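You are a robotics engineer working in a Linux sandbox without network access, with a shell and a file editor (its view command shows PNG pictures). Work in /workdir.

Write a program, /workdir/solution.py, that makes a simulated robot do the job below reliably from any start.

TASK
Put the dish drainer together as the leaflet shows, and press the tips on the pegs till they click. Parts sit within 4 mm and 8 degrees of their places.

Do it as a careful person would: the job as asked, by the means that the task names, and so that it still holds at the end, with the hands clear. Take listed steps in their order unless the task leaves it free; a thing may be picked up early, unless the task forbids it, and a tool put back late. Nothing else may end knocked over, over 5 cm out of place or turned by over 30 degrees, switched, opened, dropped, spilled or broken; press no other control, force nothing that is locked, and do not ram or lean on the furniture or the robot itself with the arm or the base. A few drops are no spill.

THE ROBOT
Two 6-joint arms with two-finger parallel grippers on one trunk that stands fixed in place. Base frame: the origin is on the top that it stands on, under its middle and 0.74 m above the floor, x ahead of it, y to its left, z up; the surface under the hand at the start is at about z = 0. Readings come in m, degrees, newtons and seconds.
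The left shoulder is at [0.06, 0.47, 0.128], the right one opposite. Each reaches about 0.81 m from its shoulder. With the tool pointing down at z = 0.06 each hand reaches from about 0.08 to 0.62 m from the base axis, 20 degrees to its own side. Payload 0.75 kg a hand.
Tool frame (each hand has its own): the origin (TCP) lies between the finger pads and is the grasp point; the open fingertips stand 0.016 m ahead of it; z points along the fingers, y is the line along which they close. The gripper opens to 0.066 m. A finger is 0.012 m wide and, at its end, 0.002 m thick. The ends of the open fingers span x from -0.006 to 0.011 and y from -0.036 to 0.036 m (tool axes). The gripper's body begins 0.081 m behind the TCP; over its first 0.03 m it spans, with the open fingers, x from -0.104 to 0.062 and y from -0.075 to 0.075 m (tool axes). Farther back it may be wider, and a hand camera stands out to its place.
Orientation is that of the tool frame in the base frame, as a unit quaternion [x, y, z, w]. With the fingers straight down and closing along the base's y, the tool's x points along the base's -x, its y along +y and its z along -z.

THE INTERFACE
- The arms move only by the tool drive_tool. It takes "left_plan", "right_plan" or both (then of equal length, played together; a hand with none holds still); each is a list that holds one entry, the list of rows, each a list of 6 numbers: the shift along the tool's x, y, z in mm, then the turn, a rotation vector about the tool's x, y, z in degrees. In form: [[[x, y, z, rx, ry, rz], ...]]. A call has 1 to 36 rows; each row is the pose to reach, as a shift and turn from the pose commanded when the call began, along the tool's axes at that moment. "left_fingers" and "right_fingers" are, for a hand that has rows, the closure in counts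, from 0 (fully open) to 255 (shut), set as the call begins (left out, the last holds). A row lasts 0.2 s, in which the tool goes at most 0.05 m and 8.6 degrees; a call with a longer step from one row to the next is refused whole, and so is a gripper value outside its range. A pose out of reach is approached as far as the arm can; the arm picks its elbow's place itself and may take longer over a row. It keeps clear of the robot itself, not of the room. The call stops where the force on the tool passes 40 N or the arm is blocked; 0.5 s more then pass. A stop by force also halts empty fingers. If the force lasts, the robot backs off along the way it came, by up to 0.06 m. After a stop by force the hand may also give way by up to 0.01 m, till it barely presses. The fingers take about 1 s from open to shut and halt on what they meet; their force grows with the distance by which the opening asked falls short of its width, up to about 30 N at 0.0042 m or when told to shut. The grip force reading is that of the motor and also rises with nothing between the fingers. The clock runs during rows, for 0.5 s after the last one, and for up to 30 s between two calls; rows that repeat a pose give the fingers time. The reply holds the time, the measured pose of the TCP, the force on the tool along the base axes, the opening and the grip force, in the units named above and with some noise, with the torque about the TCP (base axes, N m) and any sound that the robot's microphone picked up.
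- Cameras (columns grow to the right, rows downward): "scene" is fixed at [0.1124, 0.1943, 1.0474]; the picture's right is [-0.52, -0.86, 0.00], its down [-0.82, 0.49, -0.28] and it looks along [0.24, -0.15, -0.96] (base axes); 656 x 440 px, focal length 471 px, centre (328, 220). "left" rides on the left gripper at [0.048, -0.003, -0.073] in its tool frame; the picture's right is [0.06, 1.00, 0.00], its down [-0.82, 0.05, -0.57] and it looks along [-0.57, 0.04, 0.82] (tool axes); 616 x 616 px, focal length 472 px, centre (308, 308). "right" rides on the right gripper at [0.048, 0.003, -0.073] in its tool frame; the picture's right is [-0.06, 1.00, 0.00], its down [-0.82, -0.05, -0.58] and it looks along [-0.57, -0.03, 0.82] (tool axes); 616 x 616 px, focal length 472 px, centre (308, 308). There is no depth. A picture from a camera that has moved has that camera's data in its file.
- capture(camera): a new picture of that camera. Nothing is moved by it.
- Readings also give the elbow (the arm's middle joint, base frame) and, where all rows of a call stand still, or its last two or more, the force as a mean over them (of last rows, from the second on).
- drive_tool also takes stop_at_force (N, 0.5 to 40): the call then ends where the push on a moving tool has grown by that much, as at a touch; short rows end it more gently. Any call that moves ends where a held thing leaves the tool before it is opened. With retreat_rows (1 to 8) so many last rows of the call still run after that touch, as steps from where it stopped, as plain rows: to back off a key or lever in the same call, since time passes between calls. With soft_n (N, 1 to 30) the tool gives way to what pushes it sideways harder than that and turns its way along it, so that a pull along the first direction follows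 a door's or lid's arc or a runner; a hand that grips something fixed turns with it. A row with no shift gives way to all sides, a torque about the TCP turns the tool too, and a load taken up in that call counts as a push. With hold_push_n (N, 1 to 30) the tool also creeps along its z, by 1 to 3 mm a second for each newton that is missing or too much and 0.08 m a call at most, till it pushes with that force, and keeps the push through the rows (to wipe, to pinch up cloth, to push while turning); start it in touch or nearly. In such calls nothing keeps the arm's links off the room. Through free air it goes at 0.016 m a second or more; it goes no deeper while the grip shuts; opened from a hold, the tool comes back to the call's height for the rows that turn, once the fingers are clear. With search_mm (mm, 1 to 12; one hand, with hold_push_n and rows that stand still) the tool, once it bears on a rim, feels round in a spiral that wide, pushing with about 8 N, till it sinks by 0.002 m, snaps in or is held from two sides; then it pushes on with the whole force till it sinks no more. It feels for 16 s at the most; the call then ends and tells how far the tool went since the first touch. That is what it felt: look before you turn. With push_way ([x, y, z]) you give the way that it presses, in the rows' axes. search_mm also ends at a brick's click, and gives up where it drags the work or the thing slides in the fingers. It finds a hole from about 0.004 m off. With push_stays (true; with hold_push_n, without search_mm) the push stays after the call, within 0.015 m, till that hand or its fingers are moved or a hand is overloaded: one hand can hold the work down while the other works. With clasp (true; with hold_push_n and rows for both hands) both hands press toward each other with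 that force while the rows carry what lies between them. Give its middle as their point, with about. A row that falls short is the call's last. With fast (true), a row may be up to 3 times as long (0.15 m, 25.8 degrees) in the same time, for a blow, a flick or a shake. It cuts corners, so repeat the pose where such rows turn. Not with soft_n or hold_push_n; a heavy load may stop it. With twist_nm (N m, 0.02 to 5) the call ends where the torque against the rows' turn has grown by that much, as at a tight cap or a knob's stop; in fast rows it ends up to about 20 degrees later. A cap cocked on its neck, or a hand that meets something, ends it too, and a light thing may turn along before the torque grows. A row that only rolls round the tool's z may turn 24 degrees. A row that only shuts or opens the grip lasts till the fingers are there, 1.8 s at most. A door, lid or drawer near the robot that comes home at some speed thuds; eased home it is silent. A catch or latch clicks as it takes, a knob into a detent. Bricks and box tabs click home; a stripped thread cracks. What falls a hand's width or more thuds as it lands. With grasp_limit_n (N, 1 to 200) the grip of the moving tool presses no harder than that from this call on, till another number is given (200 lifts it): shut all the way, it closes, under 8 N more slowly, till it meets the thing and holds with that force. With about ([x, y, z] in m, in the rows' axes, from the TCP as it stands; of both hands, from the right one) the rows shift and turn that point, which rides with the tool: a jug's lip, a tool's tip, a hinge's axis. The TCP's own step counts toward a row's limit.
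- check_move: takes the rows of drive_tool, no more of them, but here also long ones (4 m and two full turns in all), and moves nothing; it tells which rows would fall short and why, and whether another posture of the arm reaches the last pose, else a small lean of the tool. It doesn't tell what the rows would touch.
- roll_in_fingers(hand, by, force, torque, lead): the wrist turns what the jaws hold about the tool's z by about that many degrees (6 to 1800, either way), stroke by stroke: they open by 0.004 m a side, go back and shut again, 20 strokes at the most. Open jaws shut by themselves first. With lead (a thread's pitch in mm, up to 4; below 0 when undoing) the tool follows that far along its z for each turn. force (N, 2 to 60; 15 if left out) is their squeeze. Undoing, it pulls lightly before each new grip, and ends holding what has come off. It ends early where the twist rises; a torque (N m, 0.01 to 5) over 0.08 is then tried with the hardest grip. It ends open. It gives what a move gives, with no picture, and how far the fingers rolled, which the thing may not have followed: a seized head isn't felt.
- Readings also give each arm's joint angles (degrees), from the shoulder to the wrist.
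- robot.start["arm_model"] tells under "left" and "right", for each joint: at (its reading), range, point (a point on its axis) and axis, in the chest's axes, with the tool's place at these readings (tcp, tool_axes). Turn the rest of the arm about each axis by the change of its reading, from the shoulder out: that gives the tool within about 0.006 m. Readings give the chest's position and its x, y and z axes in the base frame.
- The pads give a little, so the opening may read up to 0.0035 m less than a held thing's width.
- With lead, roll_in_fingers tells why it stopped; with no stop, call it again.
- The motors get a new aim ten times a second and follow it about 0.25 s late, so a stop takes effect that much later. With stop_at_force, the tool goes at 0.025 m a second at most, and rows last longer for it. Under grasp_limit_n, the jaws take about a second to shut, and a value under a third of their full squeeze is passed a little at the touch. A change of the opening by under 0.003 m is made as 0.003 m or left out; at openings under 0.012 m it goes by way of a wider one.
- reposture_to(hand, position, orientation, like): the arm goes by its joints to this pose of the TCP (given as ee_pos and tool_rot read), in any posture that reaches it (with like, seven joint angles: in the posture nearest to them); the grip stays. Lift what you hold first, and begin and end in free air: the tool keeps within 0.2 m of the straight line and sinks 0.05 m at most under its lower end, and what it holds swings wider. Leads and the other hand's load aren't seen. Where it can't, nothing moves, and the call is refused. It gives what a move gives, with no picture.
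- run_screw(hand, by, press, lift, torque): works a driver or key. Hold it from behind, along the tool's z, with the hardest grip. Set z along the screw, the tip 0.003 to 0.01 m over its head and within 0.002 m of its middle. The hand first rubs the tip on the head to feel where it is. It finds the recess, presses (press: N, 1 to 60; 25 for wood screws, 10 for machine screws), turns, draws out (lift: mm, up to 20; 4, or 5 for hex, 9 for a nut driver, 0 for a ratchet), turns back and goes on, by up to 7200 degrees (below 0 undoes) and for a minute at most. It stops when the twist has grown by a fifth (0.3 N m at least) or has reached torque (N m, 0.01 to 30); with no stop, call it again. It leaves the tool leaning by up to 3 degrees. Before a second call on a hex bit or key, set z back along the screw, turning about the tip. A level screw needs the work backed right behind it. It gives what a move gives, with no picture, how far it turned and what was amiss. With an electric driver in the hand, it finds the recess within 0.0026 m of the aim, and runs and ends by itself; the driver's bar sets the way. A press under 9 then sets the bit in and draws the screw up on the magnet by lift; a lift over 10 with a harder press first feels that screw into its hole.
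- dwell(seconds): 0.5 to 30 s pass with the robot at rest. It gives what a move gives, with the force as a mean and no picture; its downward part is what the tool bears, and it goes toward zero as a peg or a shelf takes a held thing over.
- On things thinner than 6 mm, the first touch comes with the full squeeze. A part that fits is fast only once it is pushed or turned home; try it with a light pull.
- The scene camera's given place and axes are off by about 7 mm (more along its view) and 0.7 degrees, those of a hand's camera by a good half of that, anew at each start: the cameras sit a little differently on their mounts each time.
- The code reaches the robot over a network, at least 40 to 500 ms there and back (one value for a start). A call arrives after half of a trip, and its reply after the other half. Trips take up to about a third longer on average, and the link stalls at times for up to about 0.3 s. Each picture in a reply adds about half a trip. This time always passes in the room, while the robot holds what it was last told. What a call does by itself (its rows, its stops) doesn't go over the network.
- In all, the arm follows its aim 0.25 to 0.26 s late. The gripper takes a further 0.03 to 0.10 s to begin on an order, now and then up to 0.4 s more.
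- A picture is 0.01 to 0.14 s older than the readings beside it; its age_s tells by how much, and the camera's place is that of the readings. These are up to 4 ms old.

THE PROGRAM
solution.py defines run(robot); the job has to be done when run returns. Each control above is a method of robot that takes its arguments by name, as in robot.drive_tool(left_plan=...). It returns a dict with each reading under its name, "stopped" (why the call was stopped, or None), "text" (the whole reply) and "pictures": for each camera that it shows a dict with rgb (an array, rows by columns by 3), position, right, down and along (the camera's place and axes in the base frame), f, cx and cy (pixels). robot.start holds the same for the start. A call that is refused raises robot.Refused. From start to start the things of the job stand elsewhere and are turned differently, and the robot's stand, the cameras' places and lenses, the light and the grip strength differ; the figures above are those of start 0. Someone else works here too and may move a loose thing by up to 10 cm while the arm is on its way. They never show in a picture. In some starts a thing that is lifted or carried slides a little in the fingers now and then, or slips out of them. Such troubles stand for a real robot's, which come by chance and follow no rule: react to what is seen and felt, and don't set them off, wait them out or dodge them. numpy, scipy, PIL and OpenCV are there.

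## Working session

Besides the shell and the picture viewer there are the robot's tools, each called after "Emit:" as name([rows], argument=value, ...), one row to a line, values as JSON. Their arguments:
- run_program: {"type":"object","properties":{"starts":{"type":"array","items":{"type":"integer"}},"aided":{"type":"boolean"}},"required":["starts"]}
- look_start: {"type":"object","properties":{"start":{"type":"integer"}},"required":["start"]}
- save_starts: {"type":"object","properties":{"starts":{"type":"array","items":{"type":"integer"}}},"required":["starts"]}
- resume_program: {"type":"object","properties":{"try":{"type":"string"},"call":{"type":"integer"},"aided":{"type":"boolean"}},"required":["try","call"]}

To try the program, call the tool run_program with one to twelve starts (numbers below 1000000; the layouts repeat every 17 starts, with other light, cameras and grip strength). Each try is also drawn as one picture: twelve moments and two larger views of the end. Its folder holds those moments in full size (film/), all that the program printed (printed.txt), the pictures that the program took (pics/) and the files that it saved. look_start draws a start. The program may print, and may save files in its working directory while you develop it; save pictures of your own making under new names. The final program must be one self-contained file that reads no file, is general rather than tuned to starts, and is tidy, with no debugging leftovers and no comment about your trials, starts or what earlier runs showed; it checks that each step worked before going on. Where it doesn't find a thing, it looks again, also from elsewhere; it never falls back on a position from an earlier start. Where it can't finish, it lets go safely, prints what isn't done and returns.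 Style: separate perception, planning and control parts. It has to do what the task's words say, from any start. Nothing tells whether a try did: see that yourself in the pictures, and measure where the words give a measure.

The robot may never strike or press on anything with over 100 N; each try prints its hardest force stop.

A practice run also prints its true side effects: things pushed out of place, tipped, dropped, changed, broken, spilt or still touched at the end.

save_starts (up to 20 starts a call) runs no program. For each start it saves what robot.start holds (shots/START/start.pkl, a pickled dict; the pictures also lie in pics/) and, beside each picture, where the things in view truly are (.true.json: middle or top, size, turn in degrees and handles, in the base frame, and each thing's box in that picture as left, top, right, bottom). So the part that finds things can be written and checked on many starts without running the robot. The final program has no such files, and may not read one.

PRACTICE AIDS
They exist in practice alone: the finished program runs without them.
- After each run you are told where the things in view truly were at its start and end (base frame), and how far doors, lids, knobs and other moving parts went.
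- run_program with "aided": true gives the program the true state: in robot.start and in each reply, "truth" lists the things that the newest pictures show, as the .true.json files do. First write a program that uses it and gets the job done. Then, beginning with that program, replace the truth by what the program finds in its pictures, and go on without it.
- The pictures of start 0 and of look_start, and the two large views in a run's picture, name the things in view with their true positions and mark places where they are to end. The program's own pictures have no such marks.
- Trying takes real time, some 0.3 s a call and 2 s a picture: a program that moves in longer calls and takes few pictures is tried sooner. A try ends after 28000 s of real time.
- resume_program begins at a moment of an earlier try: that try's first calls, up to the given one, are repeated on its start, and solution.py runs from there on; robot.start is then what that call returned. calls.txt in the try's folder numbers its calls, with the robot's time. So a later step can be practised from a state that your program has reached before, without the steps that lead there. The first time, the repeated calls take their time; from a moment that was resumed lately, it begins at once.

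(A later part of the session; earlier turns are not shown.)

```bash
cd /workdir; cat src/a1_geometry.py src/f_search.py src/h_grasps.py
```

```text
import copy
from functools import lru_cache

import numpy as np
import cv2
from scipy.spatial.transform import Rotation

MM = 0.001
UP = np.array([0.0, 0.0, 1.0])


class Failed(Exception):
    """A step didn't work out. The message says what was seen or felt; suspect: a thing to look at again."""

    def __init__(self, message, suspect=None):
        super().__init__(message)
        self.suspect = suspect


class Missing(Failed):
    def __init__(self, name):
        super().__init__(f"the {name} isn't where it was", name)


# ======================================================================================
# Geometry: poses are 4 x 4 matrices; small motions are (shift, rotation vector).
# ======================================================================================

def pose(position=(0, 0, 0), rotation=None):
    T = np.eye(4)
    T[:3, 3] = position
    if rotation is not None:
        T[:3, :3] = rotation
    return T


def turn(vector):
    return cv2.Rodrigues(np.asarray(vector, float))[0]


def turn_vector(R):
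    return Rotation.from_matrix(R[..., :3, :3]).as_rotvec()


def from_axes(axes):
    return Rotation.from_matrix(np.array(axes, float).T).as_matrix()


def spin(axis, degrees):
    return pose(rotation=turn(np.eye(3)['xyz'.index(axis)] * np.radians(degrees)))


def upright(x, y, yaw=0.0, z=0.0):
    return pose((x, y, z)) @ spin('z', yaw)


def yaw_of(T):
    return np.degrees(np.arctan2(T[1, 0], T[0, 0]))


def lean_of(T):
    return np.degrees(np.arccos(np.clip(T[2, 2], -1, 1)))


def inverse(T):
    return pose(-T[:3, :3].T @ T[:3, 3], T[:3, :3].T)


def apply(T, points):
    return np.asarray(points) @ T[:3, :3].T + T[:3, 3]


def motion(step):
    return pose(step[:3], turn(step[3:]))


def step_of(T):
    return np.r_[T[:3, 3], turn_vector(T)]


def cross_matrix(v):
    return np.array([[0, -v[2], v[1]], [v[2], 0, -v[0]], [-v[1], v[0], 0]])


def adjoint(T):
    """Carries a small motion given in T's own frame into the frame that T is given in."""
    A = np.zeros((6, 6))
    A[:3, :3] = A[3:, 3:] = T[:3, :3]
    A[:3, 3:] = cross_matrix(T[:3, 3]) @ T[:3, :3]
    return A


def unit(v):
    v = np.asarray(v, float)
    return v / np.maximum(np.linalg.norm(v, axis=-1, keepdims=True), 1e-12)


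def spread(shift_mm, turn_degrees, pivot=(0, 0, 0)):
    """Covariance of a pose from its standard deviations; the turns are about the pivot."""
    sigma = np.r_[np.broadcast_to(shift_mm, 3) * MM, np.radians(np.broadcast_to(turn_degrees, 3))]
    carry = adjoint(pose(pivot))
    return carry @ np.diag(sigma ** 2) @ carry.T


def flat_spread(shift_mm, turn_degrees):
    """Covariance of a thing that stands on the table."""
    return spread((shift_mm, shift_mm, 0.4), (0.1, 0.1, max(turn_degrees, 0.01)))


def is_near(A, B, distance, degrees):
    return (np.linalg.norm(A[:3, 3] - B[:3, 3]) < distance
            and np.linalg.norm(turn_vector(inverse(A) @ B)) < np.radians(degrees))


def raised(T, height):
    return pose((0, 0, height)) @ T


# ======================================================================================
# Perception 4: searching a picture for things whose place isn't known.
# ======================================================================================

WORK_AREA = np.array([[0.02, -0.66], [0.78, 0.62]])
HINT_SCORE = 0.32
GRAIN = {'leaflet': 0.014, 'base': 0.011, 'hoop holder': 0.008, 'peg holder': 0.008, 'cup': 0.0045,
         'tall hoop': 0.005, 'low hoop': 0.005, 'divider': 0.006, 'peg': 0.004, 'tip': 0.004}


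class Rest:
    """A way for a thing to rest on a level face, and the yaws (degrees) that then look different."""

    def __init__(self, kind, tilt=np.eye(4), yaws=(0, 360)):
        shape = SHAPES[kind]
        self.kind, self.pose = kind, raised(tilt, -apply(tilt, shape.vertices)[:, 2].min())
        self.middle = apply(self.pose, shape.middle)
        self.yaw_step = 1.3 * GRAIN[kind] / shape.reach * (yaws[1] > yaws[0])
        self.yaws = np.arange(*np.radians(yaws), self.yaw_step) if self.yaw_step else np.zeros(1)

    def at(self, places, yaws):
        """Poses with the middle at each of the places, for each of the yaws."""
        T = np.repeat(about(2, yaws) @ pose(-self.middle) @ self.pose, len(places), 0)
        T[:, :3, 3] += np.tile(places, (len(yaws), 1))
        return T

    def behind(self, T, eye):
        """The resting pose that looks from the eye as the pose T does."""
        ray = apply(T, SHAPES[self.kind].middle) - eye
        place = eye + ray * (self.middle[2] - eye[2]) / ray[2]
        return self.at([place], np.radians([yaw_of(T @ inverse(self.pose))]))[0]


# The first of each kind's rests is the one that it has if nothing has upset it.
RESTS = {
    'leaflet': [Rest('leaflet', yaws=(-135, -45))], 'base': [Rest('base')],
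    'hoop holder': [Rest('hoop holder', yaws=(0, 180))], 'peg holder': [Rest('peg holder')],
    'cup': [Rest('cup', yaws=(0, 180)), Rest('cup', spin('y', 90)), Rest('cup', spin('x', 90)),
            Rest('cup', spin('x', 180), (0, 180))],
    'tip': [Rest('tip', yaws=(0, 0)), Rest('tip', spin('y', 90)), Rest('tip', spin('y', 180), (0, 0))],
    'tall hoop': [Rest('tall hoop', spin('y', 90))], 'low hoop': [Rest('low hoop', spin('y', 90))],
    'peg': [Rest('peg', spin('y', 90.7))], 'divider': [Rest('divider', spin('x', 90))],
}
# A part that has fallen may also lean on something.
LEANS = {kind: [Rest(kind, spin(axis, degrees)) for degrees in (12, 38, 64, 116, 142, 168)]
         for kind, axis in (('tall hoop', 'y'), ('low hoop', 'y'), ('peg', 'y'), ('divider', 'x'))}


def grid_over(area, step, z):
    x, y = np.meshgrid(*[np.arange(low, high, step) for low, high in area.T])
    return np.c_[x.ravel(), y.ravel(), np.full(x.size, z)]


def area_round(places, margin):
    return np.clip([np.min(places, 0)[:2] - margin, np.max(places, 0)[:2] + margin], *WORK_AREA)


def in_plain_view(world, shot, points):
    Q = apply(inverse(world.pose('picture')), points)
    shown = shot.shows(Q)
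    for shape, M in world.covers_in(shot):
        shown[shown] = ~shape.hides(M, Q[shown])
    return shown


def sweep(world, shot, rest, places, most):
    """The likeliest poses of a thing that rests in a given way, with its middle at one of the places."""
    shape, back, grain = SHAPES[rest.kind], inverse(world.pose('picture')), GRAIN[rest.kind]
    sectors = np.array_split(rest.yaws, int(np.ceil(np.ptp(rest.yaws) / 0.5)) or 1)
    tiles = np.unique(np.floor(unit(apply(back, places))[:, :2] / 0.25), axis=0, return_inverse=True)[1].ravel()
    merits, poses = [np.zeros(0)], [np.zeros((0, 4, 4))]
    for near in (places[tiles == tile] for tile in np.unique(tiles)):
        for sector in sectors:
            M = back @ rest.at(near.mean(0, keepdims=True), sector.mean(keepdims=True))[0]
            edges = Edges(shot, shape, M, most=70, whole=True)
            if len(edges) >= 6:
                T = rest.at(near, sector)
                merit = edges.scan(back @ T, max(1.3, grain * shot.f / apply(M, shape.middle)[2]))
                best = np.argsort(-merit)[:60]
                merits.append(merit[best])
                poses.append(T[best])
    merits, poses, chosen = np.concatenate(merits), np.concatenate(poses), []
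    corners = poses[:, :3, :3] @ shape.vertices[::len(shape.vertices) // 8].T + poses[:, :3, 3:]
    while len(chosen) < most and len(merits) and np.isfinite(merits.max()):
        best = merits.argmax()
        chosen.append(poses[best])
        merits[np.linalg.norm(corners - corners[best], axis=1).max(1) < 4 * grain] = -np.inf
    return chosen


def levels_under(world, places):
    """About how high a fallen part would lie at each of the places."""
    inside = [(np.abs(apply(inverse(world.pose(name)), places)[:, :2]) < BODIES[name].high[:2]).all(1)
              for name in ('base', 'hoop holder', 'peg holder') if name in world.known()]
    return np.where(np.any(inside, 0), 0.022, 0.0)


def doubt_about_middle(kind, T, shift_mm, turn_degrees):
    """The covariance of a pose from its standard deviations along the room's axes."""
    carry = np.r_[1, 1, 1, freedom(kind)][:, None] * adjoint(pose(SHAPES[kind].middle, T[:3, :3].T))
    return carry @ spread(shift_mm, turn_degrees) @ carry.T


def sightings(world, shot, rest, area, fallen):
    """(match, pose in the room) for the likeliest places of a thing in a picture."""
    shape, grain, camera = SHAPES[rest.kind], GRAIN[rest.kind], world.pose('picture')
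    back = inverse(camera)
    places = grid_over(area, 1.3 * grain, rest.middle[2])
    places[:, 2] += fallen * levels_under(world, places)
    places = places[shot.frames(apply(back, places)) if shape.reach > 0.15 else in_plain_view(world, shot, places)]
    if not len(places):
        return []
    doubt = np.sqrt(np.diag(world.belief.expect(None, 'picture')[1]))
    tilt, depth = np.degrees(doubt[3:].max()) + 7 * fallen, doubt[:3].max() / MM + 6 * fallen
    near = (grain / MM * 0.8, grain / MM * 0.8, depth + 0.3), (tilt, tilt, np.degrees(0.6 * rest.yaw_step) + 0.01)
    covers, found = world.covers_in(shot), []
    for T in sweep(world, shot, rest, places, 5 if fallen else 8):
        match = locate(shot, shape, back @ T, doubt_about_middle(rest.kind, T, *near), covers, 1)
        found.append((match, camera @ match.M if fallen else rest.behind(camera @ match.M, camera[:3, 3])))
    return found


def spot(world, shot, name, area, ruled_out=()):
    """Searches a picture for a lost thing, and puts it where it is likeliest. True if there is such a place."""
    kind, fallen = world.kinds[name], name in world.haunts
    world.hinted.pop(name, None)
    rests = RESTS[kind][:1]
    if fallen:
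        shot, rests = world.unexplained(shot, name), RESTS[kind] + LEANS.get(kind, []) * (shot.camera in SIDES)
    found = [sighting for rest in rests for sighting in sightings(world, shot, rest, area, fallen)]
    for match, T in sorted(found, key=lambda item: -item[0].evidence):
        if match.score < HINT_SCORE or match.share < 0.35 or world.room_round(name, T) < (-0.012 if fallen else -0.005):
            continue
        if any(kind == wrong and np.linalg.norm(apply(T, SHAPES[kind].middle) - place) < 0.02 for wrong, place in ruled_out):
            continue
        if not fallen and name in world.last_seen and T[:3, 0] @ world.last_seen[name][:3, 0] < 0:
            T = T @ spin('z', 180)
        doubt = flat_spread(15, 0 if kind in ROUND else 5) + spread(2, 0.5) * (kind == 'leaflet')
        world.add(name, kind, None, T, doubt_about_middle(kind, T, 10, (8, 8, 5)) if fallen else doubt)
        world.hinted[name] = 0.0
        return True
    return False


# ======================================================================================
# Planning 2: how to hold a part so that it can be taken where it is and put where it belongs.
# ======================================================================================

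FINGERS_DOWN = pose(rotation=np.diag([-1.0, 1.0, -1.0]))
BACK_OFF = 0.05   # the hand comes in along its fingers from this far
HOVER = 0.016     # a part is carried in and out this far over the rim that it has to clear
TOLERANCE = (0.004, 7)  # how near to its seat a part has to be, in m and degrees
EASY_COST, STOPOVER_COST, HANDOVER_COST, MISHAP_COST = 6.0, 2.0, 2.0, 0.7
STOPOVER_AREA = np.array([[0.12, -0.3], [0.54, 0.3]])


class Grasp:
    """A tool pose in a part's frame, and the part's width between the pads. low: the part's top stays free."""

    def __init__(self, tool, width, cost=0.0, low=False):
        self.tool, self.width, self.cost, self.low = tool, width, cost, low
        self.wide, self.ajar = min(FULL_GAP, width + 18 * MM), width + 8 * MM


def pinch(point, width, yaw=0.0, pitch=0.0, roll=0.0, depth=8.0, cost=0.0, low=False):
    """The grasp whose pads meet at a point, depth ahead of the TCP; all in mm and degrees."""
    tool = (pose(np.array(point) * MM) @ spin('z', yaw) @ FINGERS_DOWN @ spin('x', roll) @ spin('y', pitch)
            @ pose((-PAD_X, 0, -depth * MM)))
    return Grasp(tool, width * MM, cost, low)


def hoop_grasps(height):
    leans = np.arange(-50, 51, 12.5)
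    return ([pinch((0, 0, height - 3), 6, 90, pitch, roll, 2, cost=(roll / 70) ** 2) for pitch in leans for roll in leans]
            + [pinch((0, HOOP_HALF_SPAN, z), 6, yaw, pitch, depth=13, cost=1, low=True)
               for z in (12, 28, 44) for yaw in (0, 180) for pitch in (-90, 90)])


PITCHES, FROM_ASIDE = np.arange(-70, 71, 10), (-105, -90, -75, -60, 60, 75, 90, 105)
GRASPS = {
    'tall hoop': hoop_grasps(108), 'low hoop': hoop_grasps(71),
    'peg': [pinch((0, 0, 92), 15, 0, pitch, depth=9) for pitch in PITCHES]
           + [pinch((0, 0, z), 16, 0, pitch, depth=10, cost=1, low=True) for z in (28, 40, 52) for pitch in FROM_ASIDE],
    'tip': [pinch((0, 0, 12), 20, 0, pitch, depth=9) for pitch in PITCHES]
           + [pinch((0, 0, 11), 20, 0, pitch, depth=10, cost=1) for pitch in (-135, -120, -90, 90, 120, 135)],
    'cup': [pinch((0, 0, 74), 52, 90, pitch) for pitch in PITCHES]
           + [pinch((0, 38.5, 80), 3, yaw, pitch, cost=1.5) for pitch in PITCHES for yaw in (0, 180)]
           + [pinch((0, y, 14), 52, 90, pitch, cost=1) for y in (-26, 26) for pitch in (-135, 135)],
    'divider': [pinch((0, 0, 101), 4, 0, pitch) for pitch in PITCHES]
               + [pinch((0, 0, 97), 44.5, 90, pitch, depth=10, cost=1.5) for pitch in PITCHES]
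               + [pinch((0, 0, z), 44.5, 90, pitch, depth=depth, cost=depth / 10, low=True)
                  for z in (25, 38, 50) for pitch in FROM_ASIDE for depth in (8, 14)],
}
SYMMETRIES = {kind: about(2, np.radians(np.arange(0, 360, 15 if kind in ROUND else 180))) for kind in GRASPS}


def present_grasp(world, side):
    return Grasp(inverse(world.belief.local[world.load(side)]), world.gaps[side] + 2 * MM, low=True)


class Seat:
    """A place for a part: its pose on a parent (None: the room) and how deep it goes in. aloft: a hand keeps it there."""

    def __init__(self, parent, local, depth=0.0, aloft=False):
        self.parent, self.local, self.depth, self.aloft = parent, local, depth, aloft

    def pose(self, world):
        return world.pose(self.parent) @ self.local

    def holds(self, world, name, tolerance=TOLERANCE):
        return all(np.less(world.misfit(name, self.pose(world)), tolerance))


def present_seat(world, name):
    return Seat(world.belief.parent[name], world.belief.local[name], world.depth(name))


def stations(tool, depth):
    """Poses on the two ways to and from a grasp: straight up with the part, and along the fingers without it."""
    return ([raised(tool, height) for height in np.linspace(0, depth + HOVER, 4)]
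            + [tool @ pose((0, 0, -back)) for back in np.linspace(0, BACK_OFF, 4)[1:]])


class Stance:
    """Rates one hand's poses at one end of a transfer, for each grasp and each turn of the part in itself.

    giver: the other arm's posture, if the part is taken from that hand."""

    def __init__(self, planner, name, grasps, seat, taking=False, giver=None):
        world, kind, T = planner.world, planner.world.kinds[name], seat.pose(planner.world)
        self.planner, self.name, self.grasps, self.seat, self.taking = planner, name, grasps, seat, taking
        self.turns, self.obstacles, self.part = SYMMETRIES[kind], planner.obstacles(without=name), [(BODIES[kind], T)]
        self.robot = [] if giver is None else planner.other_arm_at(giver)
        self.least_gap = -2 * MM if lean_of(T) > 45 and giver is None else MM
        tools = T @ self.turns[None] @ np.array([grasp.tool for grasp in grasps])[:, None]
        self.q, self.rated = planner.linkage.solve(np.stack(stations(tools, seat.depth), 2)), {}
        room, lean = planner.room(self.q).min(2), np.degrees(np.arccos(np.clip(-tools[..., 2, 2], -1, 1)))
        possible = (room > 2) & (np.abs(self.q - self.q[:, :, :1]).max((2, 3)) < 0.9)
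        if seat.aloft and not taking:
            possible &= np.array([grasp.low for grasp in grasps])[:, None]
        cost = ((np.maximum(22 - room, 0) / 12) ** 2 + (lean / 56) ** 2 + HANDOVER_COST * (giver is not None)
                + 0.1 * self.q[:, :, 0, 3] ** 2 + 0.03 * self.q[:, :, 0, 5] ** 2)
        for mishap in planner.mishaps:
            cost += MISHAP_COST * np.exp(-(stride(self.q, mishap).min(2) / 0.06) ** 2)
        if world.load(planner.side) == name:
            cost += 0.5 * stride(world.belief.joints(planner.side), self.q[:, :, 3])
        self.bound = np.where(possible, cost, np.inf)

    def best(self, g):
        """The least cost of a grasp here, with the turn and the posture that give it."""
        if g not in self.rated:
            order = np.argsort(self.bound[g])[:12]
            order = order[:max(1, np.isfinite(self.bound[g, order]).sum())]
            q, gap = self.q[g, order], self.grasps[g].wide if self.taking else self.grasps[g].ajar
            gaps = self.planner.clearance(q.reshape(-1, 6), self.obstacles, gap, robot=self.robot)
            gaps = gaps.reshape(len(order), -1).min(1)
            fits = self.planner.clearance(q[:, 0], self.part, gap) > self.least_gap - MM
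            cost = self.bound[g, order] + (np.maximum(0.011 + self.least_gap - gaps, 0) / 0.006) ** 2
            cost = np.where(fits & (gaps > self.least_gap), cost, np.inf)
            self.rated[g] = cost.min(), self.turns[order[cost.argmin()]], q[cost.argmin(), 0]
        return self.rated[g]

    def at(self, seat, taking=False, giver=None):
        return Stance(self.planner, self.name, self.grasps, seat, taking, giver)


class Hold(Stance):
    """The start of a transfer for a hand that has the part already."""

    def __init__(self, planner, name):
        self.planner, self.name, self.grasps = planner, name, [present_grasp(planner.world, planner.side)]
        self.bound, self.rated = np.zeros((1, 1)), {0: (0.0, np.eye(4), None)}


class Transfer:
    """One hand's way to take a part and bring it to a seat. turned: the part's turn in itself under the grasp."""

    def __init__(self, source, target, g):
        self.side, self.name, self.grasp, self.seat = source.planner.side, source.name, source.grasps[g], target.seat
        (taking, self.turned, _), (putting, _, self.posture) = source.best(g), target.best(g)
        self.cost = self.grasp.cost + taking + putting


def cheapest_transfer(source, target, limit):
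    """The best transfer between two stances of one hand; None if none costs less than the limit."""
    own = np.array([grasp.cost for grasp in source.grasps]) + source.bound.min(1)
    bounds, best = own + target.bound.min(1), None
    for g in np.argsort(bounds):
        if bounds[g] < limit and np.isfinite(source.best(g)[0]) and own[g] + target.best(g)[0] < limit:
            transfer = Transfer(source, target, g)
            if transfer.cost < limit:
                best, limit = transfer, transfer.cost
    return best


def free_spots(planner, name, rests):
    """Seats on the table, with room round them, in random order."""
    world, random = planner.world, planner.random
    for _ in range(400):
        rest = rests[random.integers(len(rests))]
        T = rest.at([(*random.uniform(*STOPOVER_AREA), rest.middle[2])], random.uniform(0, 2 * np.pi, 1))[0]
        if world.room_round(name, T) > 0.03:
            yield Seat(None, T)


def stopovers(planner, name):
    """Places for a new grasp: the cup and the tips are set on the table, other parts are held out."""
    kind, random = planner.world.kinds[name], planner.random
    if kind in ('cup', 'tip'):
        return free_spots(planner, name, RESTS[kind] if lean_of(planner.world.pose(name)) > 45 else RESTS[kind][:1])
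    return (Seat(None, pose(random.uniform((0.25, -0.15, 0.2), (0.45, 0.15, 0.28)), turn([*random.normal(0, 0.4, 2), 0]))
                 @ spin('z', random.uniform(0, 360)), aloft=True) for _ in range(400))


def sources(planners, name):
    """For each hand, its stance for getting hold of a part where that is."""
    world = planners[0].world
    holder = world.holder(name)
    return [Hold(planner, name) if planner.side == holder else
            Stance(planner, name, GRASPS[world.kinds[name]], present_seat(world, name), True,
                   holder and world.belief.joints(holder)) for planner in planners]


def plan_transfer(planners, names, seat):
    """The next transfer for bringing one of the parts to a seat: straight there if that is easy, else to a stopover."""
    best, limit = None, np.inf
    for source in [source for name in names for source in sources(planners, name)]:
        best = cheapest_transfer(source, source.at(seat), limit) or best
        limit = best.cost if best else limit
    if limit < EASY_COST:
        return best
    name, limit = best.name if best else names[0], limit - STOPOVER_COST
    starts = sources(planners, name)
    ends = [Stance(planner, name, GRASPS[planner.world.kinds[name]], seat) for planner in planners]
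    for count, stop in enumerate(stopovers(planners[0], name)):
        for start in starts:
            first = cheapest_transfer(start, start.at(stop), limit)
            for end in ends if first else ():
                if not (stop.aloft and end.planner is start.planner):
                    second = cheapest_transfer(end.at(stop, True, first.posture if stop.aloft else None), end,
                                               limit - first.cost)
                    if second:
                        best, limit = first, first.cost + second.cost
        if limit < count / 8:
            break
    return best


def plan_setting_down(planner):
    """A transfer that rids a hand of its part: back where it came from, else onto the table."""
    world, name = planner.world, planner.world.load(planner.side)
    hold, kind = Hold(planner, name), world.kinds[name]
    parent, local = world.haunts[name][0]
    home = [Seat(parent, local, DEPTHS[parent] * MM)] if parent in ('hoop holder', 'peg holder') else []
    for seat in [*home, *free_spots(planner, name, [Rest(kind), *RESTS[kind]])]:
        transfer = cheapest_transfer(hold, hold.at(seat), 2 * EASY_COST)
        if transfer:
            return transfer
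    raise Failed(f'there is no place to set the {name} down')
```

```bash
cd /workdir; cat dev/harness.py dev/drops.py dev/pd.py dev/lg.sh dev/st.py dev/ed.py
```

```text
# ---------------------------------------------------------------- dev harness
import pickle, time, sys, traceback, os
np.set_printoptions(precision=2, suppress=True, linewidth=220)
LOGF = open('log.txt', 'w')
T0 = time.time()
def note(*a):
    print(*a, file=LOGF, flush=True)
log = note
CALLS, MOVES, SEEN, META, ROB = [], [], [], [], []
class Counted:
    def __init__(s, robot, n=0): s.robot, s.n, s.start, s.Refused, s.truth, s.t = robot, n, robot.start, robot.Refused, robot.start.get('truth'), 0
    def __getattr__(s, k):
        if k.startswith('__'): raise AttributeError(k)
        f = getattr(s.robot, k)
        def g(**kw):
            s.n += 1
            try: r = f(**kw)
            except s.Refused as e: log('   REFUSED', s.n, k, e); raise
            if r.get('truth'): s.truth = r['truth']
            s.t = r.get('t', s.t)
            extra = [l for l in r['text'].split('\n') if l and not l.startswith(('left_', 'right_', 'chest', 't:', 'left joints', 'right joints', 'head pan'))]
            if k == 'capture' and 'heard' in r['text']: log('   call', s.n, k, extra)
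            if k != 'capture' and (extra or r.get('stopped')): log('   call', s.n, k, r.get('stopped'), extra)
            return r
        return g
_call = Arm.call
def call(self, control, **a):
    try: _call(self, control, **a)
    finally:
        r, s = self.reply, self.side
        CALLS.append((ROB[0].n, s, r['t'], self.aim_is_sure, self.aim.copy(), self.world.belief.angles[s].copy(), r[s + '_force'], r[s + '_ft_torque'], r[s + '_finger_gap'], self.world.load(s), r[s + '_joint angles']))
Arm.call = call
_locate = locate
QUIET = [0]
def locate(shot, shape, expected, covariance, covers=(), *a, **k):
    m = _locate(shot, shape, expected, covariance, covers, *a, **k)
    if QUIET[0] or not hasattr(shot, 'number'): return m
    names = {id(v): n for n, v in SHAPES.items()}
    d = step_of(inverse(expected) @ m.M)
    if m.seen > 0: log('     pic', shot.number, shot.camera, names.get(id(shape), 'tip'), 'score %.2f seen %.0f share %.2f strain %.1f' % (m.score, m.seen, m.share, m.strain), d[:3] * 1000, np.degrees(d[3:]))
    SEEN.append((shot.number, names.get(id(shape), 'tip'), expected, covariance, m.M, m.score, [(names.get(id(c)), T) for c, T in covers if id(c) in names]))
    return m
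_sightings = sightings
def sightings(world, shot, rest, *a, **k):
    QUIET[0] += 1
    try: out = _sightings(world, shot, rest, *a, **k)
    finally: QUIET[0] -= 1
    out.sort(key=lambda item: -item[0].evidence)
    log('     search', shot.number, shot.camera, rest.kind, round(lean_of(rest.pose)), ' '.join('%.0f:%.2f/%.2f(%.0f,%.0f,%.0f|%.0f,%.0f)' % (m.evidence, m.score, m.share, *apply(T, SHAPES[rest.kind].middle) * 1000, yaw_of(T), lean_of(T)) for m, T in out[:3]))
    return out
_develop = World.develop
NPIC = [0]
def develop(self, camera, picture):
    shot = _develop(self, camera, picture); NPIC[0] += 1; shot.number = NPIC[0]
    cv2.imwrite('s%03d.png' % shot.number, shot.rgb[..., ::-1])
    META.append((shot.number, {k: v for k, v in picture.items() if k != 'rgb'}, camera, cv2.imencode('.png', shot.blocked)[1], self.pose('picture'), ROB[0].n, ROB[0].truth, {n: (self.kinds[n], self.pose(n)) for n in self.known()}, {s: (self.belief.joints(s), self.gaps[s]) for s in SIDES}))
    return shot
World.develop = develop
def flush():
    pickle.dump((META, SEEN), open('seen.pkl', 'wb')); pickle.dump((MOVES, CALLS), open('moves.pkl', 'wb'))
def show(tag, arm, goal, point=(0, 0, 0)):
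    log(' ', tag, 'c%d t%.0f' % (ROB[0].n, arm.reply['t']), 'miss', (apply(arm.tool, point) - apply(goal, point)) * 1000, np.degrees(turn_vector(arm.tool[:3, :3] @ goal[:3, :3].T)).round(1), 'F', arm.reply[arm.side + '_force'], 'gap', arm.reply[arm.side + '_finger_gap'])
def checkpoint(job):
    w = job.world; n = ROB[0].n
    if job.errand: return
    state = dict(start={k: v for k, v in ROB[0].start.items()}, n=n,
                 belief={k: v for k, v in vars(w.belief).items() if k != 'linkages'},
                 world={k: v for k, v in vars(w).items() if k not in ('linkages', 'belief')},
                 arms={s: {k: v for k, v in vars(a).items() if k not in ('robot', 'world', 'linkage', 'planner')} for s, a in job.crew.arms.items()},
                 fitted=dict(job.fitted))
    pickle.dump(state, open('ck%d.pkl' % n, 'wb')); log('CHECKPOINT', n, 'real %.0f' % (time.time() - T0), 'sim %.0f' % ROB[0].t); flush()
def make_job(robot):
    robot = Counted(robot); ROB[:] = [robot]
    if robot.start.get('t', 1) == 0 and 'arm_model' in robot.start: return Job(robot)
    state = pickle.load(open(open('/workdir/dev/resume.txt').read().strip(), 'rb'))
    robot.start, robot.n = state['start'], state['n']
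    job = Job(robot); vars(job.world.belief).update(state['belief']); vars(job.world).update(state['world'])
    for s, a in job.crew.arms.items(): vars(a).update(state['arms'][s])
    job.__dict__.update(state.get('job', {}))
    job.fitted = state['fitted']
    return job
def run(robot):
    job = make_job(robot)
    try:
        for work in (job.do, lambda: job.insist(3, job.put_away)):
            try: work()
            except Failed as trouble: print('Given up:', trouble); log('NOT FINISHED', trouble)
        if job.undone(): print('Not fitted:', job.undone())
    except SystemExit: log('EXIT')
    except Exception: log(traceback.format_exc()); raise
    finally:
        log('END real %.0f sim %.0f calls %d pics %d' % (time.time() - T0, ROB[0].t, ROB[0].n, NPIC[0])); flush()

# ---------------------------------------------------------------- dev: forced drops
RNG = np.random.default_rng()
DROPPED = {}
_send = Arm.send
def send(self, aims, **options):
    name = self.world.load(self.side)
    if name and name not in DROPPED: DROPPED[name] = None if RNG.random() > P_DROP.get(self.world.kinds[name], 0) else int(RNG.random() > 0.3)
    if name and DROPPED[name] is not None and not options and len(aims) > 3:
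        if DROPPED[name] == 0:
            DROPPED[name] = None
            k = RNG.integers(1, len(aims) - 2)
            _send(self, aims[:k]); log('DROP', name, 'call', ROB[0].n, (self.world.middle(name) * 1000).round())
            _send(self, aims[k:], **{f'{self.side}_fingers': int(max(0, 255 * (1 - (self.gap + 0.012) / FULL_GAP)))})
            return self.set_gap(0)
        DROPPED[name] -= 1
    _send(self, aims, **options)
Arm.send = send
_find = Scout.find
def find(self, names):
    _find(self, names)
    for name in names:
        if name in self.world.haunts: log('TRUTH', [(t['name'], t['centre'], t.get('yaw')) for t in ROB[0].truth or () if np.linalg.norm(np.array(t['centre']) - self.world.middle(name)) < 0.03])
Scout.find = find
def do(self):
    if 'low hoop' not in self.world.kinds.values(): self.insist(3, self.scout.survey)
    for number, (kind, seat) in enumerate(leaflet_steps(self.world)):
        if number in self.fitted.values(): continue
        checkpoint(self)
        try: self.insist(6, self.advance, kind, seat)
        except Failed as f:
            log('NOT DONE', kind, f)
            if self.errand is None: continue
            if self.errand.is_loaded: self.errand.arm.set_gap(FULL_GAP); self.world.lose(self.errand.name)
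            if self.errand.name in self.world.lost: self.world.lost.remove(self.errand.name); self.world.belief.put(self.errand.name, None, pose((0, 0, -1)), spread(1, 1))
        self.fitted[self.errand.name], self.errand = number, None
        for planner in self.planners: planner.mishaps.clear()
Job.do = do
P_DROP = {'tall hoop': .5, 'low hoop': .5, 'cup': .7, 'divider': .7, 'peg': .4, 'tip': .5}
#!/bin/bash
# lg.sh RUN [regex]: compact view of a run's log
grep -E "${2:-^(=====|SETBACK|final|NOT|END|EXIT|LOOK|DROP|FOUND|TRUTH|Trace|   call|   REF)}" /workdir/runs/$1*/log.txt -h | sed -E 's/ t[0-9]+ miss//; s/ gap 0.0/ g/; s/([0-9]\.[0-9]{2})[0-9]{3,}/\1/g; s/np.float64//g; s/  +/ /g; s/\[ /[/g; s/ \]/]/g' | cut -c1-${3:-170}
import sys,re,glob,collections,numpy as np
rows=collections.defaultdict(list)
for f in sorted(sum([glob.glob(f'/workdir/runs/{r}*/log.txt') for r in sys.argv[1:]],[])):
    cur=None
    for l in open(f):
        if l.startswith('====='):
            w=l.split(); cur=dict(run=f.split('/')[-2],taps=0,wig=0,prod=0,sb=0); rows[w[1]].append(cur)
        elif cur is not None:
            if l.startswith('  tap'): cur['taps']+=1
            if l.startswith('  wiggle'): cur['wig']+=1
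            if l.startswith('  prod'): cur['prod']+=1
            if l.startswith('SETBACK'): cur['sb']+=1
for k,v in rows.items():
    print(k,len(v),'trouble:',' '.join('%s(t%d w%d p%d s%d)'%(c['run'].replace('start',''),c['taps'],c['wig'],c['prod'],c['sb']) for c in v if c['taps']!=1 or c['wig'] or c['prod'] or c['sb']))
import glob
def sub(p,a,b):
    p=glob.glob(f'/workdir/src/{p}*')[0] if '/' not in p else '/workdir/'+p
    s=open(p).read()
    if s.count(a)!=1: print('!!! NO UNIQUE MATCH',p,s.count(a),a[:70]); return
    open(p,'w').write(s.replace(a,b))
```

```bash
cd /workdir; cat src/g_planner.py; cat dev/sl3.py; cd dev; python sl3.py 2>&1 | tail -20
```

```text
# ======================================================================================
# Planning 1: room for the arm, routes through free air and places to look from.
# ======================================================================================

PALM_BALLS, FOREARM_BALLS, ELBOW_BALLS = PALM.balls(), FOREARM.balls(), Prism((-90, -42, -32), (30, 42, 72)).balls()
JOINT_REACH = np.array([0.55, 0.55, 0.5, 0.3, 0.3, 0.11])  # metres that the hand goes for each radian, at most
FREE_AIR = 0.025
SIGHT = 0.55  # how far a hand's camera makes out the small parts
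ROUTE_MARGINS = ((FREE_AIR, 0.15), (0.02, 0.05), (0.012, 0.02))  # the gap to keep, and how fast it grows from a way's ends
PARKING = np.radians([(waist, *fold, 0) for fold in ((-100, 85, 0, 90), (-133, 120, 0, 62)) for waist in (0, -15, 25, 50)])
UNSEEN = {'leaflet': UNSEEN_LEAFLET, **dict.fromkeys(('base', 'hoop holder', 'peg holder', 'cup'), UNSEEN_PARTS)}


def hand_body(gap):
    y = gap / 2 / MM
    return Body(Prism((-8, -y - 10, -10), (16, y + 10, 16)), Prism((-21, -y - 29, -74), (29, y + 29, -10)))


def stride(a, b):
    return np.linalg.norm((b - a) * JOINT_REACH, axis=-1)


class Planner:
    """mishaps: the postures in which the part under way has met with a setback."""

    def __init__(self, world, side):
        self.world, self.side, self.linkage = world, side, world.linkages[side]
        self.random, self.mishaps = np.random.default_rng(SIDES.index(side)), []

    def room(self, q):
        return self.linkage.room(q - self.world.belief.offsets[self.side])

    def obstacles(self, without=None):
        """Bodies with their poses: the room, where lost things may stand, and the things that no hand holds."""
        world = self.world
        unseen = {UNSEEN[world.kinds[name]] for name in world.lost if world.kinds[name] in UNSEEN}
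        return [(body, np.eye(4)) for body in (BEYOND_TABLE, *unseen)] + [
            (BODIES[world.kinds[name]], world.pose(name)) for name in world.standing(without)]

    def other_arm_at(self, q):
        world, side = self.world, other(self.side)
        return world.arm_bodies(side, q) + [(hand_body(world.gaps[side]), world.linkages[side].tool(q))]

    def other_arm(self):
        """The other arm with its hand and load, as it stands and in the postures that it has claimed."""
        world, side = self.world, other(self.side)
        bodies, load = [], world.load(side)
        for q in [world.belief.joints(side), *world.claims[side]]:
            bodies += self.other_arm_at(q)
            if load:
                bodies.append((BODIES[world.kinds[load]], world.linkages[side].tool(q) @ world.belief.local[load]))
        return bodies

    def load_balls(self):
        name = self.world.load(self.side)
        if name is None:
            return np.zeros((0, 4))
        body = BODIES[self.world.kinds[name]]
        return moved(self.world.belief.local[name], Prism(body.low / MM, body.high / MM).balls(0.005))

    def clearance(self, q, obstacles, gap=None, load=np.zeros((0, 4)), robot=()):
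        """The least gap between this arm and anything else, for each row of joint angles.

        The robot's own parts count as nearer than they are, since it keeps its distance from itself."""
        frames = self.linkage.frames(q)
        tool = frames[-1] @ Linkage.FLANGE
        fingers = finger_balls(self.world.gaps[self.side] if gap is None else gap)
        bulk = moved(tool, np.vstack([PALM_BALLS, fingers[::9], load]))
        balls = np.concatenate([moved(tool, np.vstack([fingers, PALM_BALLS + [0, 0, 0, 0.004], load])),
                                moved(frames[2], FOREARM_BALLS), moved(frames[1], ELBOW_BALLS)], 1)
        least = (balls[..., 2] - balls[..., 3]).min(1)
        for body, T in obstacles:
            least = np.minimum(least, body.gaps(moved(inverse(T), balls)).min(1))
        for body, T in robot:
            least = np.minimum(least, body.gaps(moved(inverse(T), balls), 0.09).min(1) - 0.02)
        for body, T in self.world.fixed_bodies():
            least = np.minimum(least, body.gaps(moved(inverse(T), bulk), 0.09).min(1) - 0.02)
        least = np.minimum(least, UPPER_ARM.gaps(moved(np.linalg.inv(frames[1]), bulk), 0.11).min(1) - 0.04)
        far_from_wrist = np.linalg.norm(bulk[0, :, :3] - frames[2][0, :3, 3], axis=1) > 0.095
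        folded = FOREARM.gaps(moved(np.linalg.inv(frames[2]), bulk[:, far_from_wrist])).min(1)
        return np.minimum(least, np.where(folded < 0.008, folded - 0.008, 1.0))

    def route(self, goal, heed_other=True):
        """Corners of a way by the joints from where the arm is to the goal, or None."""
        start = self.world.belief.joints(self.side)
        obstacles, load, robot = self.obstacles(), self.load_balls(), self.other_arm() if heed_other else ()
        ends = self.clearance(np.array([start, goal]), obstacles, None, load, robot)
        if ends[1] < -0.008:
            return None

        def is_free(corners, air, slope):
            legs = [np.linspace(a, b, int(stride(a, b) / 0.014) + 2) for a, b in zip(corners, corners[1:])]
            q = np.vstack(legs)
            gone = np.r_[0, np.cumsum(stride(q[:-1], q[1:]))]
            needed = np.minimum(air, np.minimum(ends[0] + slope * gone, ends[1] + slope * (gone[-1] - gone))) - 0.002
            return self.room(q).min() >= min(0, self.room(q[[0, -1]]).min()) and all(
                (self.clearance(q[k::4], obstacles, None, load, robot) > needed[k::4]).all() for k in range(min(4, len(q))))

        def lifted(q, degrees):
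            return q - np.radians([0, degrees, 0, 0, 0, 0])

        def higher(q, height):
            p = self.linkage.solve(raised(self.linkage.tool(q), height))
            return p if self.room(p) > 0 and np.abs(p - q).max() < 1 else lifted(q, np.degrees(height / 0.55))
        heights = (0, 0.04, 0.09, 0.16)
        ways = [[start] + [higher(start, a)] * (a > 0) + [higher(goal, b)] * (b > 0) + [goal]
                for a in heights for b in heights]
        ways.sort(key=lambda way: sum(map(stride, way, way[1:])))
        for _ in range(90):
            a, b = higher(start, self.random.uniform(0, 0.2)), higher(goal, self.random.uniform(0, 0.2))
            detour = a + (b - a) * self.random.uniform(0, 1, 6) + self.random.normal([0, -0.35, 0.2, 0, 0, 0], 0.3)
            if self.room(detour) > 2:
                ways.append([start, a, detour, b, goal])
        return next((way[1:] for margins in ROUTE_MARGINS for way in ways if is_free(way, *margins)), None)

    def parkings(self):
        """Postures out of the other arm's way."""
        return self.free_postures(PARKING * [1 if self.side == 'left' else -1, 1, 1, 1, 1, 1], len(PARKING), False)

    def parkings_that_show(self, cells, worth):
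        """The same, those first that hide the least from the scene camera."""
        back = inverse(self.world.pose('scene camera'))
        Q, postures = apply(back, cells), self.parkings()
        hidden = [np.any([ROBOT_SHAPES[body].hides(back @ T, Q) for body, T in self.world.arm_bodies(self.side, q)], 0)
                  for q in postures]
        travel = stride(self.world.belief.joints(self.side), postures)
        return postures[np.argsort(hidden @ worth / worth.sum() + 0.03 * travel)]

    def cameras(self, q):
        return self.linkage.tool(q) @ self.world.belief.local[f'{self.side} camera']

    def view_postures(self, target, distances, elevations, count=2500):
        """Joint angles from which the camera has a point in the clear upper part of its picture, the nearest first."""
        azimuth, roll = self.random.uniform(-np.pi, np.pi, (2, count))
        elevation = np.radians(self.random.uniform(*elevations, count))
        aim = about(2, azimuth) @ about(1, np.pi / 2 + elevation) @ about(2, roll)
        aim[:, :3, 3] = target - aim[:, :3, 2] * self.random.uniform(*distances, (count, 1))
        pitch = -9 if self.world.gaps[self.side] > 0.05 else -21
        tool = aim @ spin('x', pitch) @ inverse(self.world.belief.local[f'{self.side} camera'])
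        q, here = self.linkage.solve(tool), self.world.belief.joints(self.side)
        elsewhere = np.linalg.norm(aim[:, :3, 3] - self.cameras(here)[:3, 3], axis=1) > 0.08
        q = q[elsewhere & (self.room(q) > 5)]
        return q[np.argsort(stride(here, q))]

    def free_postures(self, q, most, heed_other):
        """Of many postures, the first ones that stand in free air."""
        obstacles, robot, free = self.obstacles(), self.other_arm() if heed_other else (), np.zeros((0, 6))
        for k in range(0, len(q), 80):
            batch = q[k:k + 80]
            free = np.r_[free, batch[self.clearance(batch, obstacles, None, self.load_balls(), robot) > FREE_AIR + 0.005]]
            if len(free) >= most:
                break
        return free[:most]

    def views_over(self, cells, worth, heed_other):
        """Postures for overlooking the table, those first that show the most of what is worth seeing."""
        targets = cells[self.random.choice(len(cells), 1500, p=worth ** 2 / (worth @ worth))]
        q = self.view_postures(targets, (0.26, 0.4), (45, 88), len(targets))
        lens, gains = self.world.lens(self.side), []
        for camera in self.cameras(q):
            Q = apply(inverse(camera), cells)
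            gains.append(worth @ (lens.shows(Q) * np.clip((SIGHT - np.linalg.norm(Q, axis=1)) / 0.15, 0, 1)))
        return self.free_postures(q[np.argsort(gains)[::-1]], 4, heed_other)

    def views_of(self, name, doubt, heed_other, distances=(0.17, 0.3), elevations=(25, 75)):
        """Postures for measuring a thing whose pose has this covariance, the most telling first."""
        world, side = self.world, self.side
        shape, T, lens = SHAPES[world.kinds[name]], world.pose(name), world.lens(side)
        q = self.free_postures(self.view_postures(apply(T, shape.middle), distances, elevations), 60, heed_other)
        here, covers, rated = world.belief.joints(side), world.covers(side, name), []
        for posture in [*q[:8], *q[8::5]]:
            back = inverse(self.cameras(posture))
            lens.up = back[:3, 2]
            edges = Edges(lens, shape, back @ T, [(cover, back @ place) for cover, place in covers], 120)
            if len(edges) >= 8:
                J = edges.linear(back @ T)[2]
                left = np.linalg.inv(np.linalg.inv(doubt) + J.T @ (J * edges.length[:, None]) / EDGE_RUN)
                error = np.sqrt(np.diag(left) @ np.r_[1, 1, 0.3, np.full(3, 0.04 ** 2)])
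                rated.append((np.log(error) + 0.5 * stride(here, posture), posture))
        return [posture for _, posture in sorted(rated, key=lambda item: item[0])]
import sys,re,glob,numpy as np
out=[]
for f in sorted(sum([glob.glob(f'/workdir/runs/{r}*/log.txt') for r in sys.argv[1:]],[])):
    on=False
    for l in open(f):
        if l.startswith('====='): name=l.split()[1]; on=False
        if l.startswith('  closed'): on=True; best=(0,'')
        if on and l.startswith('     pic') and name in l and 'holder' not in l:
            m=re.search(r'score (\S+).*\[([^\]]*)\] \[([^\]]*)\]',l); d=np.array(m.group(2).split(),float); r=np.array(m.group(3).split(),float)
            if float(m.group(1))>.3: best=max(best,(abs(d[2]),'d %s r %s'%(d.round(1),r.round(1))))
        if on and l.startswith('  over'): on=False; out.append((best[0],f.split('/')[-2],name,best[1]))
out.sort(reverse=True); print(len(out), np.percentile([o[0] for o in out],[50,90,99]))
for o in out[:12]: print('%.1f'%o[0],*o[1:])
    return _quantile_unchecked(
        a, q, axis, out, overwrite_input, method, keepdims, weights)
    return _ureduce(a,
                    func=_quantile_ureduce_func,
    ...<5 lines>...
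                    overwrite_input=overwrite_input,
                    method=method)
    r = func(a, **kwargs)
    result = _quantile(arr,
                       quantiles=q,
    ...<2 lines>...
                       out=out,
                       weights=wgt)
    slices_having_nans = np.isnan(arr[-1, ...])
                                  ~~~^^^^^^^^^
IndexError: index -1 is out of bounds for axis 0 with size 0
```

```bash
cd /workdir/dev; python sl3.py 01 02 2>&1 | tail -14; ls ../runs | tail -20; ./lg.sh 029_start40 '^(=====|  closed|  over|  tap|     pic.*cup|  rel)' 200 | grep -A14 '===== cup' | head -30
```

```text
507 [1.04  2.286 6.7  ]
15.4 029_start40 cup d [ -2.   -9.4 -15.4] r [-5.5  0.7  0.4]
7.9 029_start35 divider d [-1.5 -1.9 -7.9] r [ 0.1  0.8 -0.6]
7.2 029_start32 tip d [ 1.8 -0.9  7.2] r [-1.8 -6.4 -0. ]
7.0 027_start27 cup d [-0.6  1.9 -7. ] r [-0.9 -0.3 -0.3]
7.0 021_start18 hoop d [2.5 0.3 7. ] r [-0.4  0.5 -0.9]
6.8 017_start10 hoop d [12.   5.9 -6.8] r [ 1.2 -3.1  0.6]
5.8 019_start7 divider d [ 1.2 -1.3 -5.8] r [ 0.3 -1.7  2.5]
5.4 017_start8 cup d [ 0.  -2.8 -5.4] r [-1.8 -0.1  0.1]
4.9 017_start8 hoop d [ 3.6 -6.4  4.9] r [-5.2 -0.5  0.5]
4.7 017_start6 hoop d [-4.7 -1.8  4.7] r [0.  3.2 3.7]
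4.2 029_start31 hoop d [-3.3  4.8 -4.2] r [ 1.  -0.6  0.2]
4.0 028_start1 cup d [-1.2 -1.6  4. ] r [-0.1  0.1 -0.6]
027_start25
027_start26
027_start27
027_start28
028_start1
028_start2
029_start29
029_start30
029_start31
029_start32
029_start33
029_start34
029_start35
029_start36
029_start37
029_start38
029_start39
029_start40
030_start37
031_start37
===== cup right to base pitch 10 cost 0.1
 pic 85 right cup score 0.69 seen 3144 share 0.81 strain 2.8 [-0.3 -0.1 1.08] [-0.03 0.05 0.24]
 closed c261 [-0.78 1.83 -0.38] [-0. 0.1 0.5] F [1.8, -0.2, 4.6] g51
 pic 86 left cup score 0.29 seen 1214 share 0.90 strain 23.4 [1.43 6.82 -6.55] [6.32 -0.16 -1.81]
 pic 86 left cup score 0.73 seen 1428 share 0.90 strain 22.3 [-2.04 -9.45 -15.41] [-5.48 0.73 0.4]
 pic 87 right cup score 0.63 seen 3155 share 0.71 strain 16.7 [-0.85 -0.67 -0.83] [0.11 -0.53 0.42]
 rel sd [0.18 0.3 0.22] {'base': [0.56, None], 'cup': [0.72, 0.62]}
 pic 88 left cup score 0.71 seen 1112 share 0.97 strain 2.5 [-0.4 2.18 0.66] [0.88 -0.09 0.44]
 pic 89 right cup score 0.68 seen 3175 share 0.72 strain 25.8 [0.29 -1.9 -0.7] [-0.73 -0.02 -0.4]
 pic 89 right cup score 0.68 seen 3169 share 0.72 strain 0.2 [0.28 -1.97 -0.68] [-0.79 -0.01 -0.42]
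 rel sd [0.73 0.64 0.45] {'base': [0.66, None], 'cup': [0.70, 0.68]}
 over c282 [0.02 -0.44 4.22] [-0.3 -0.2 0.1] F [-0.2, 0.8, -5.3] g51
 tap c283 [-0.44 -0.97 -8.23] [-0.2 0.2 0.1] F [-0.3, 0.1, 2.6] g51
 pic 90 left cup score 0.67 seen 1030 share 0.85 strain 0.9 [-0.73 1.46 0.56] [0.44 0.14 0.02]
 pic 91 right cup score 0.69 seen 3176 share 0.72 strain 7.4 [0.63 -1.29 -0.48] [-0.4 -0.16 -0.02]
```

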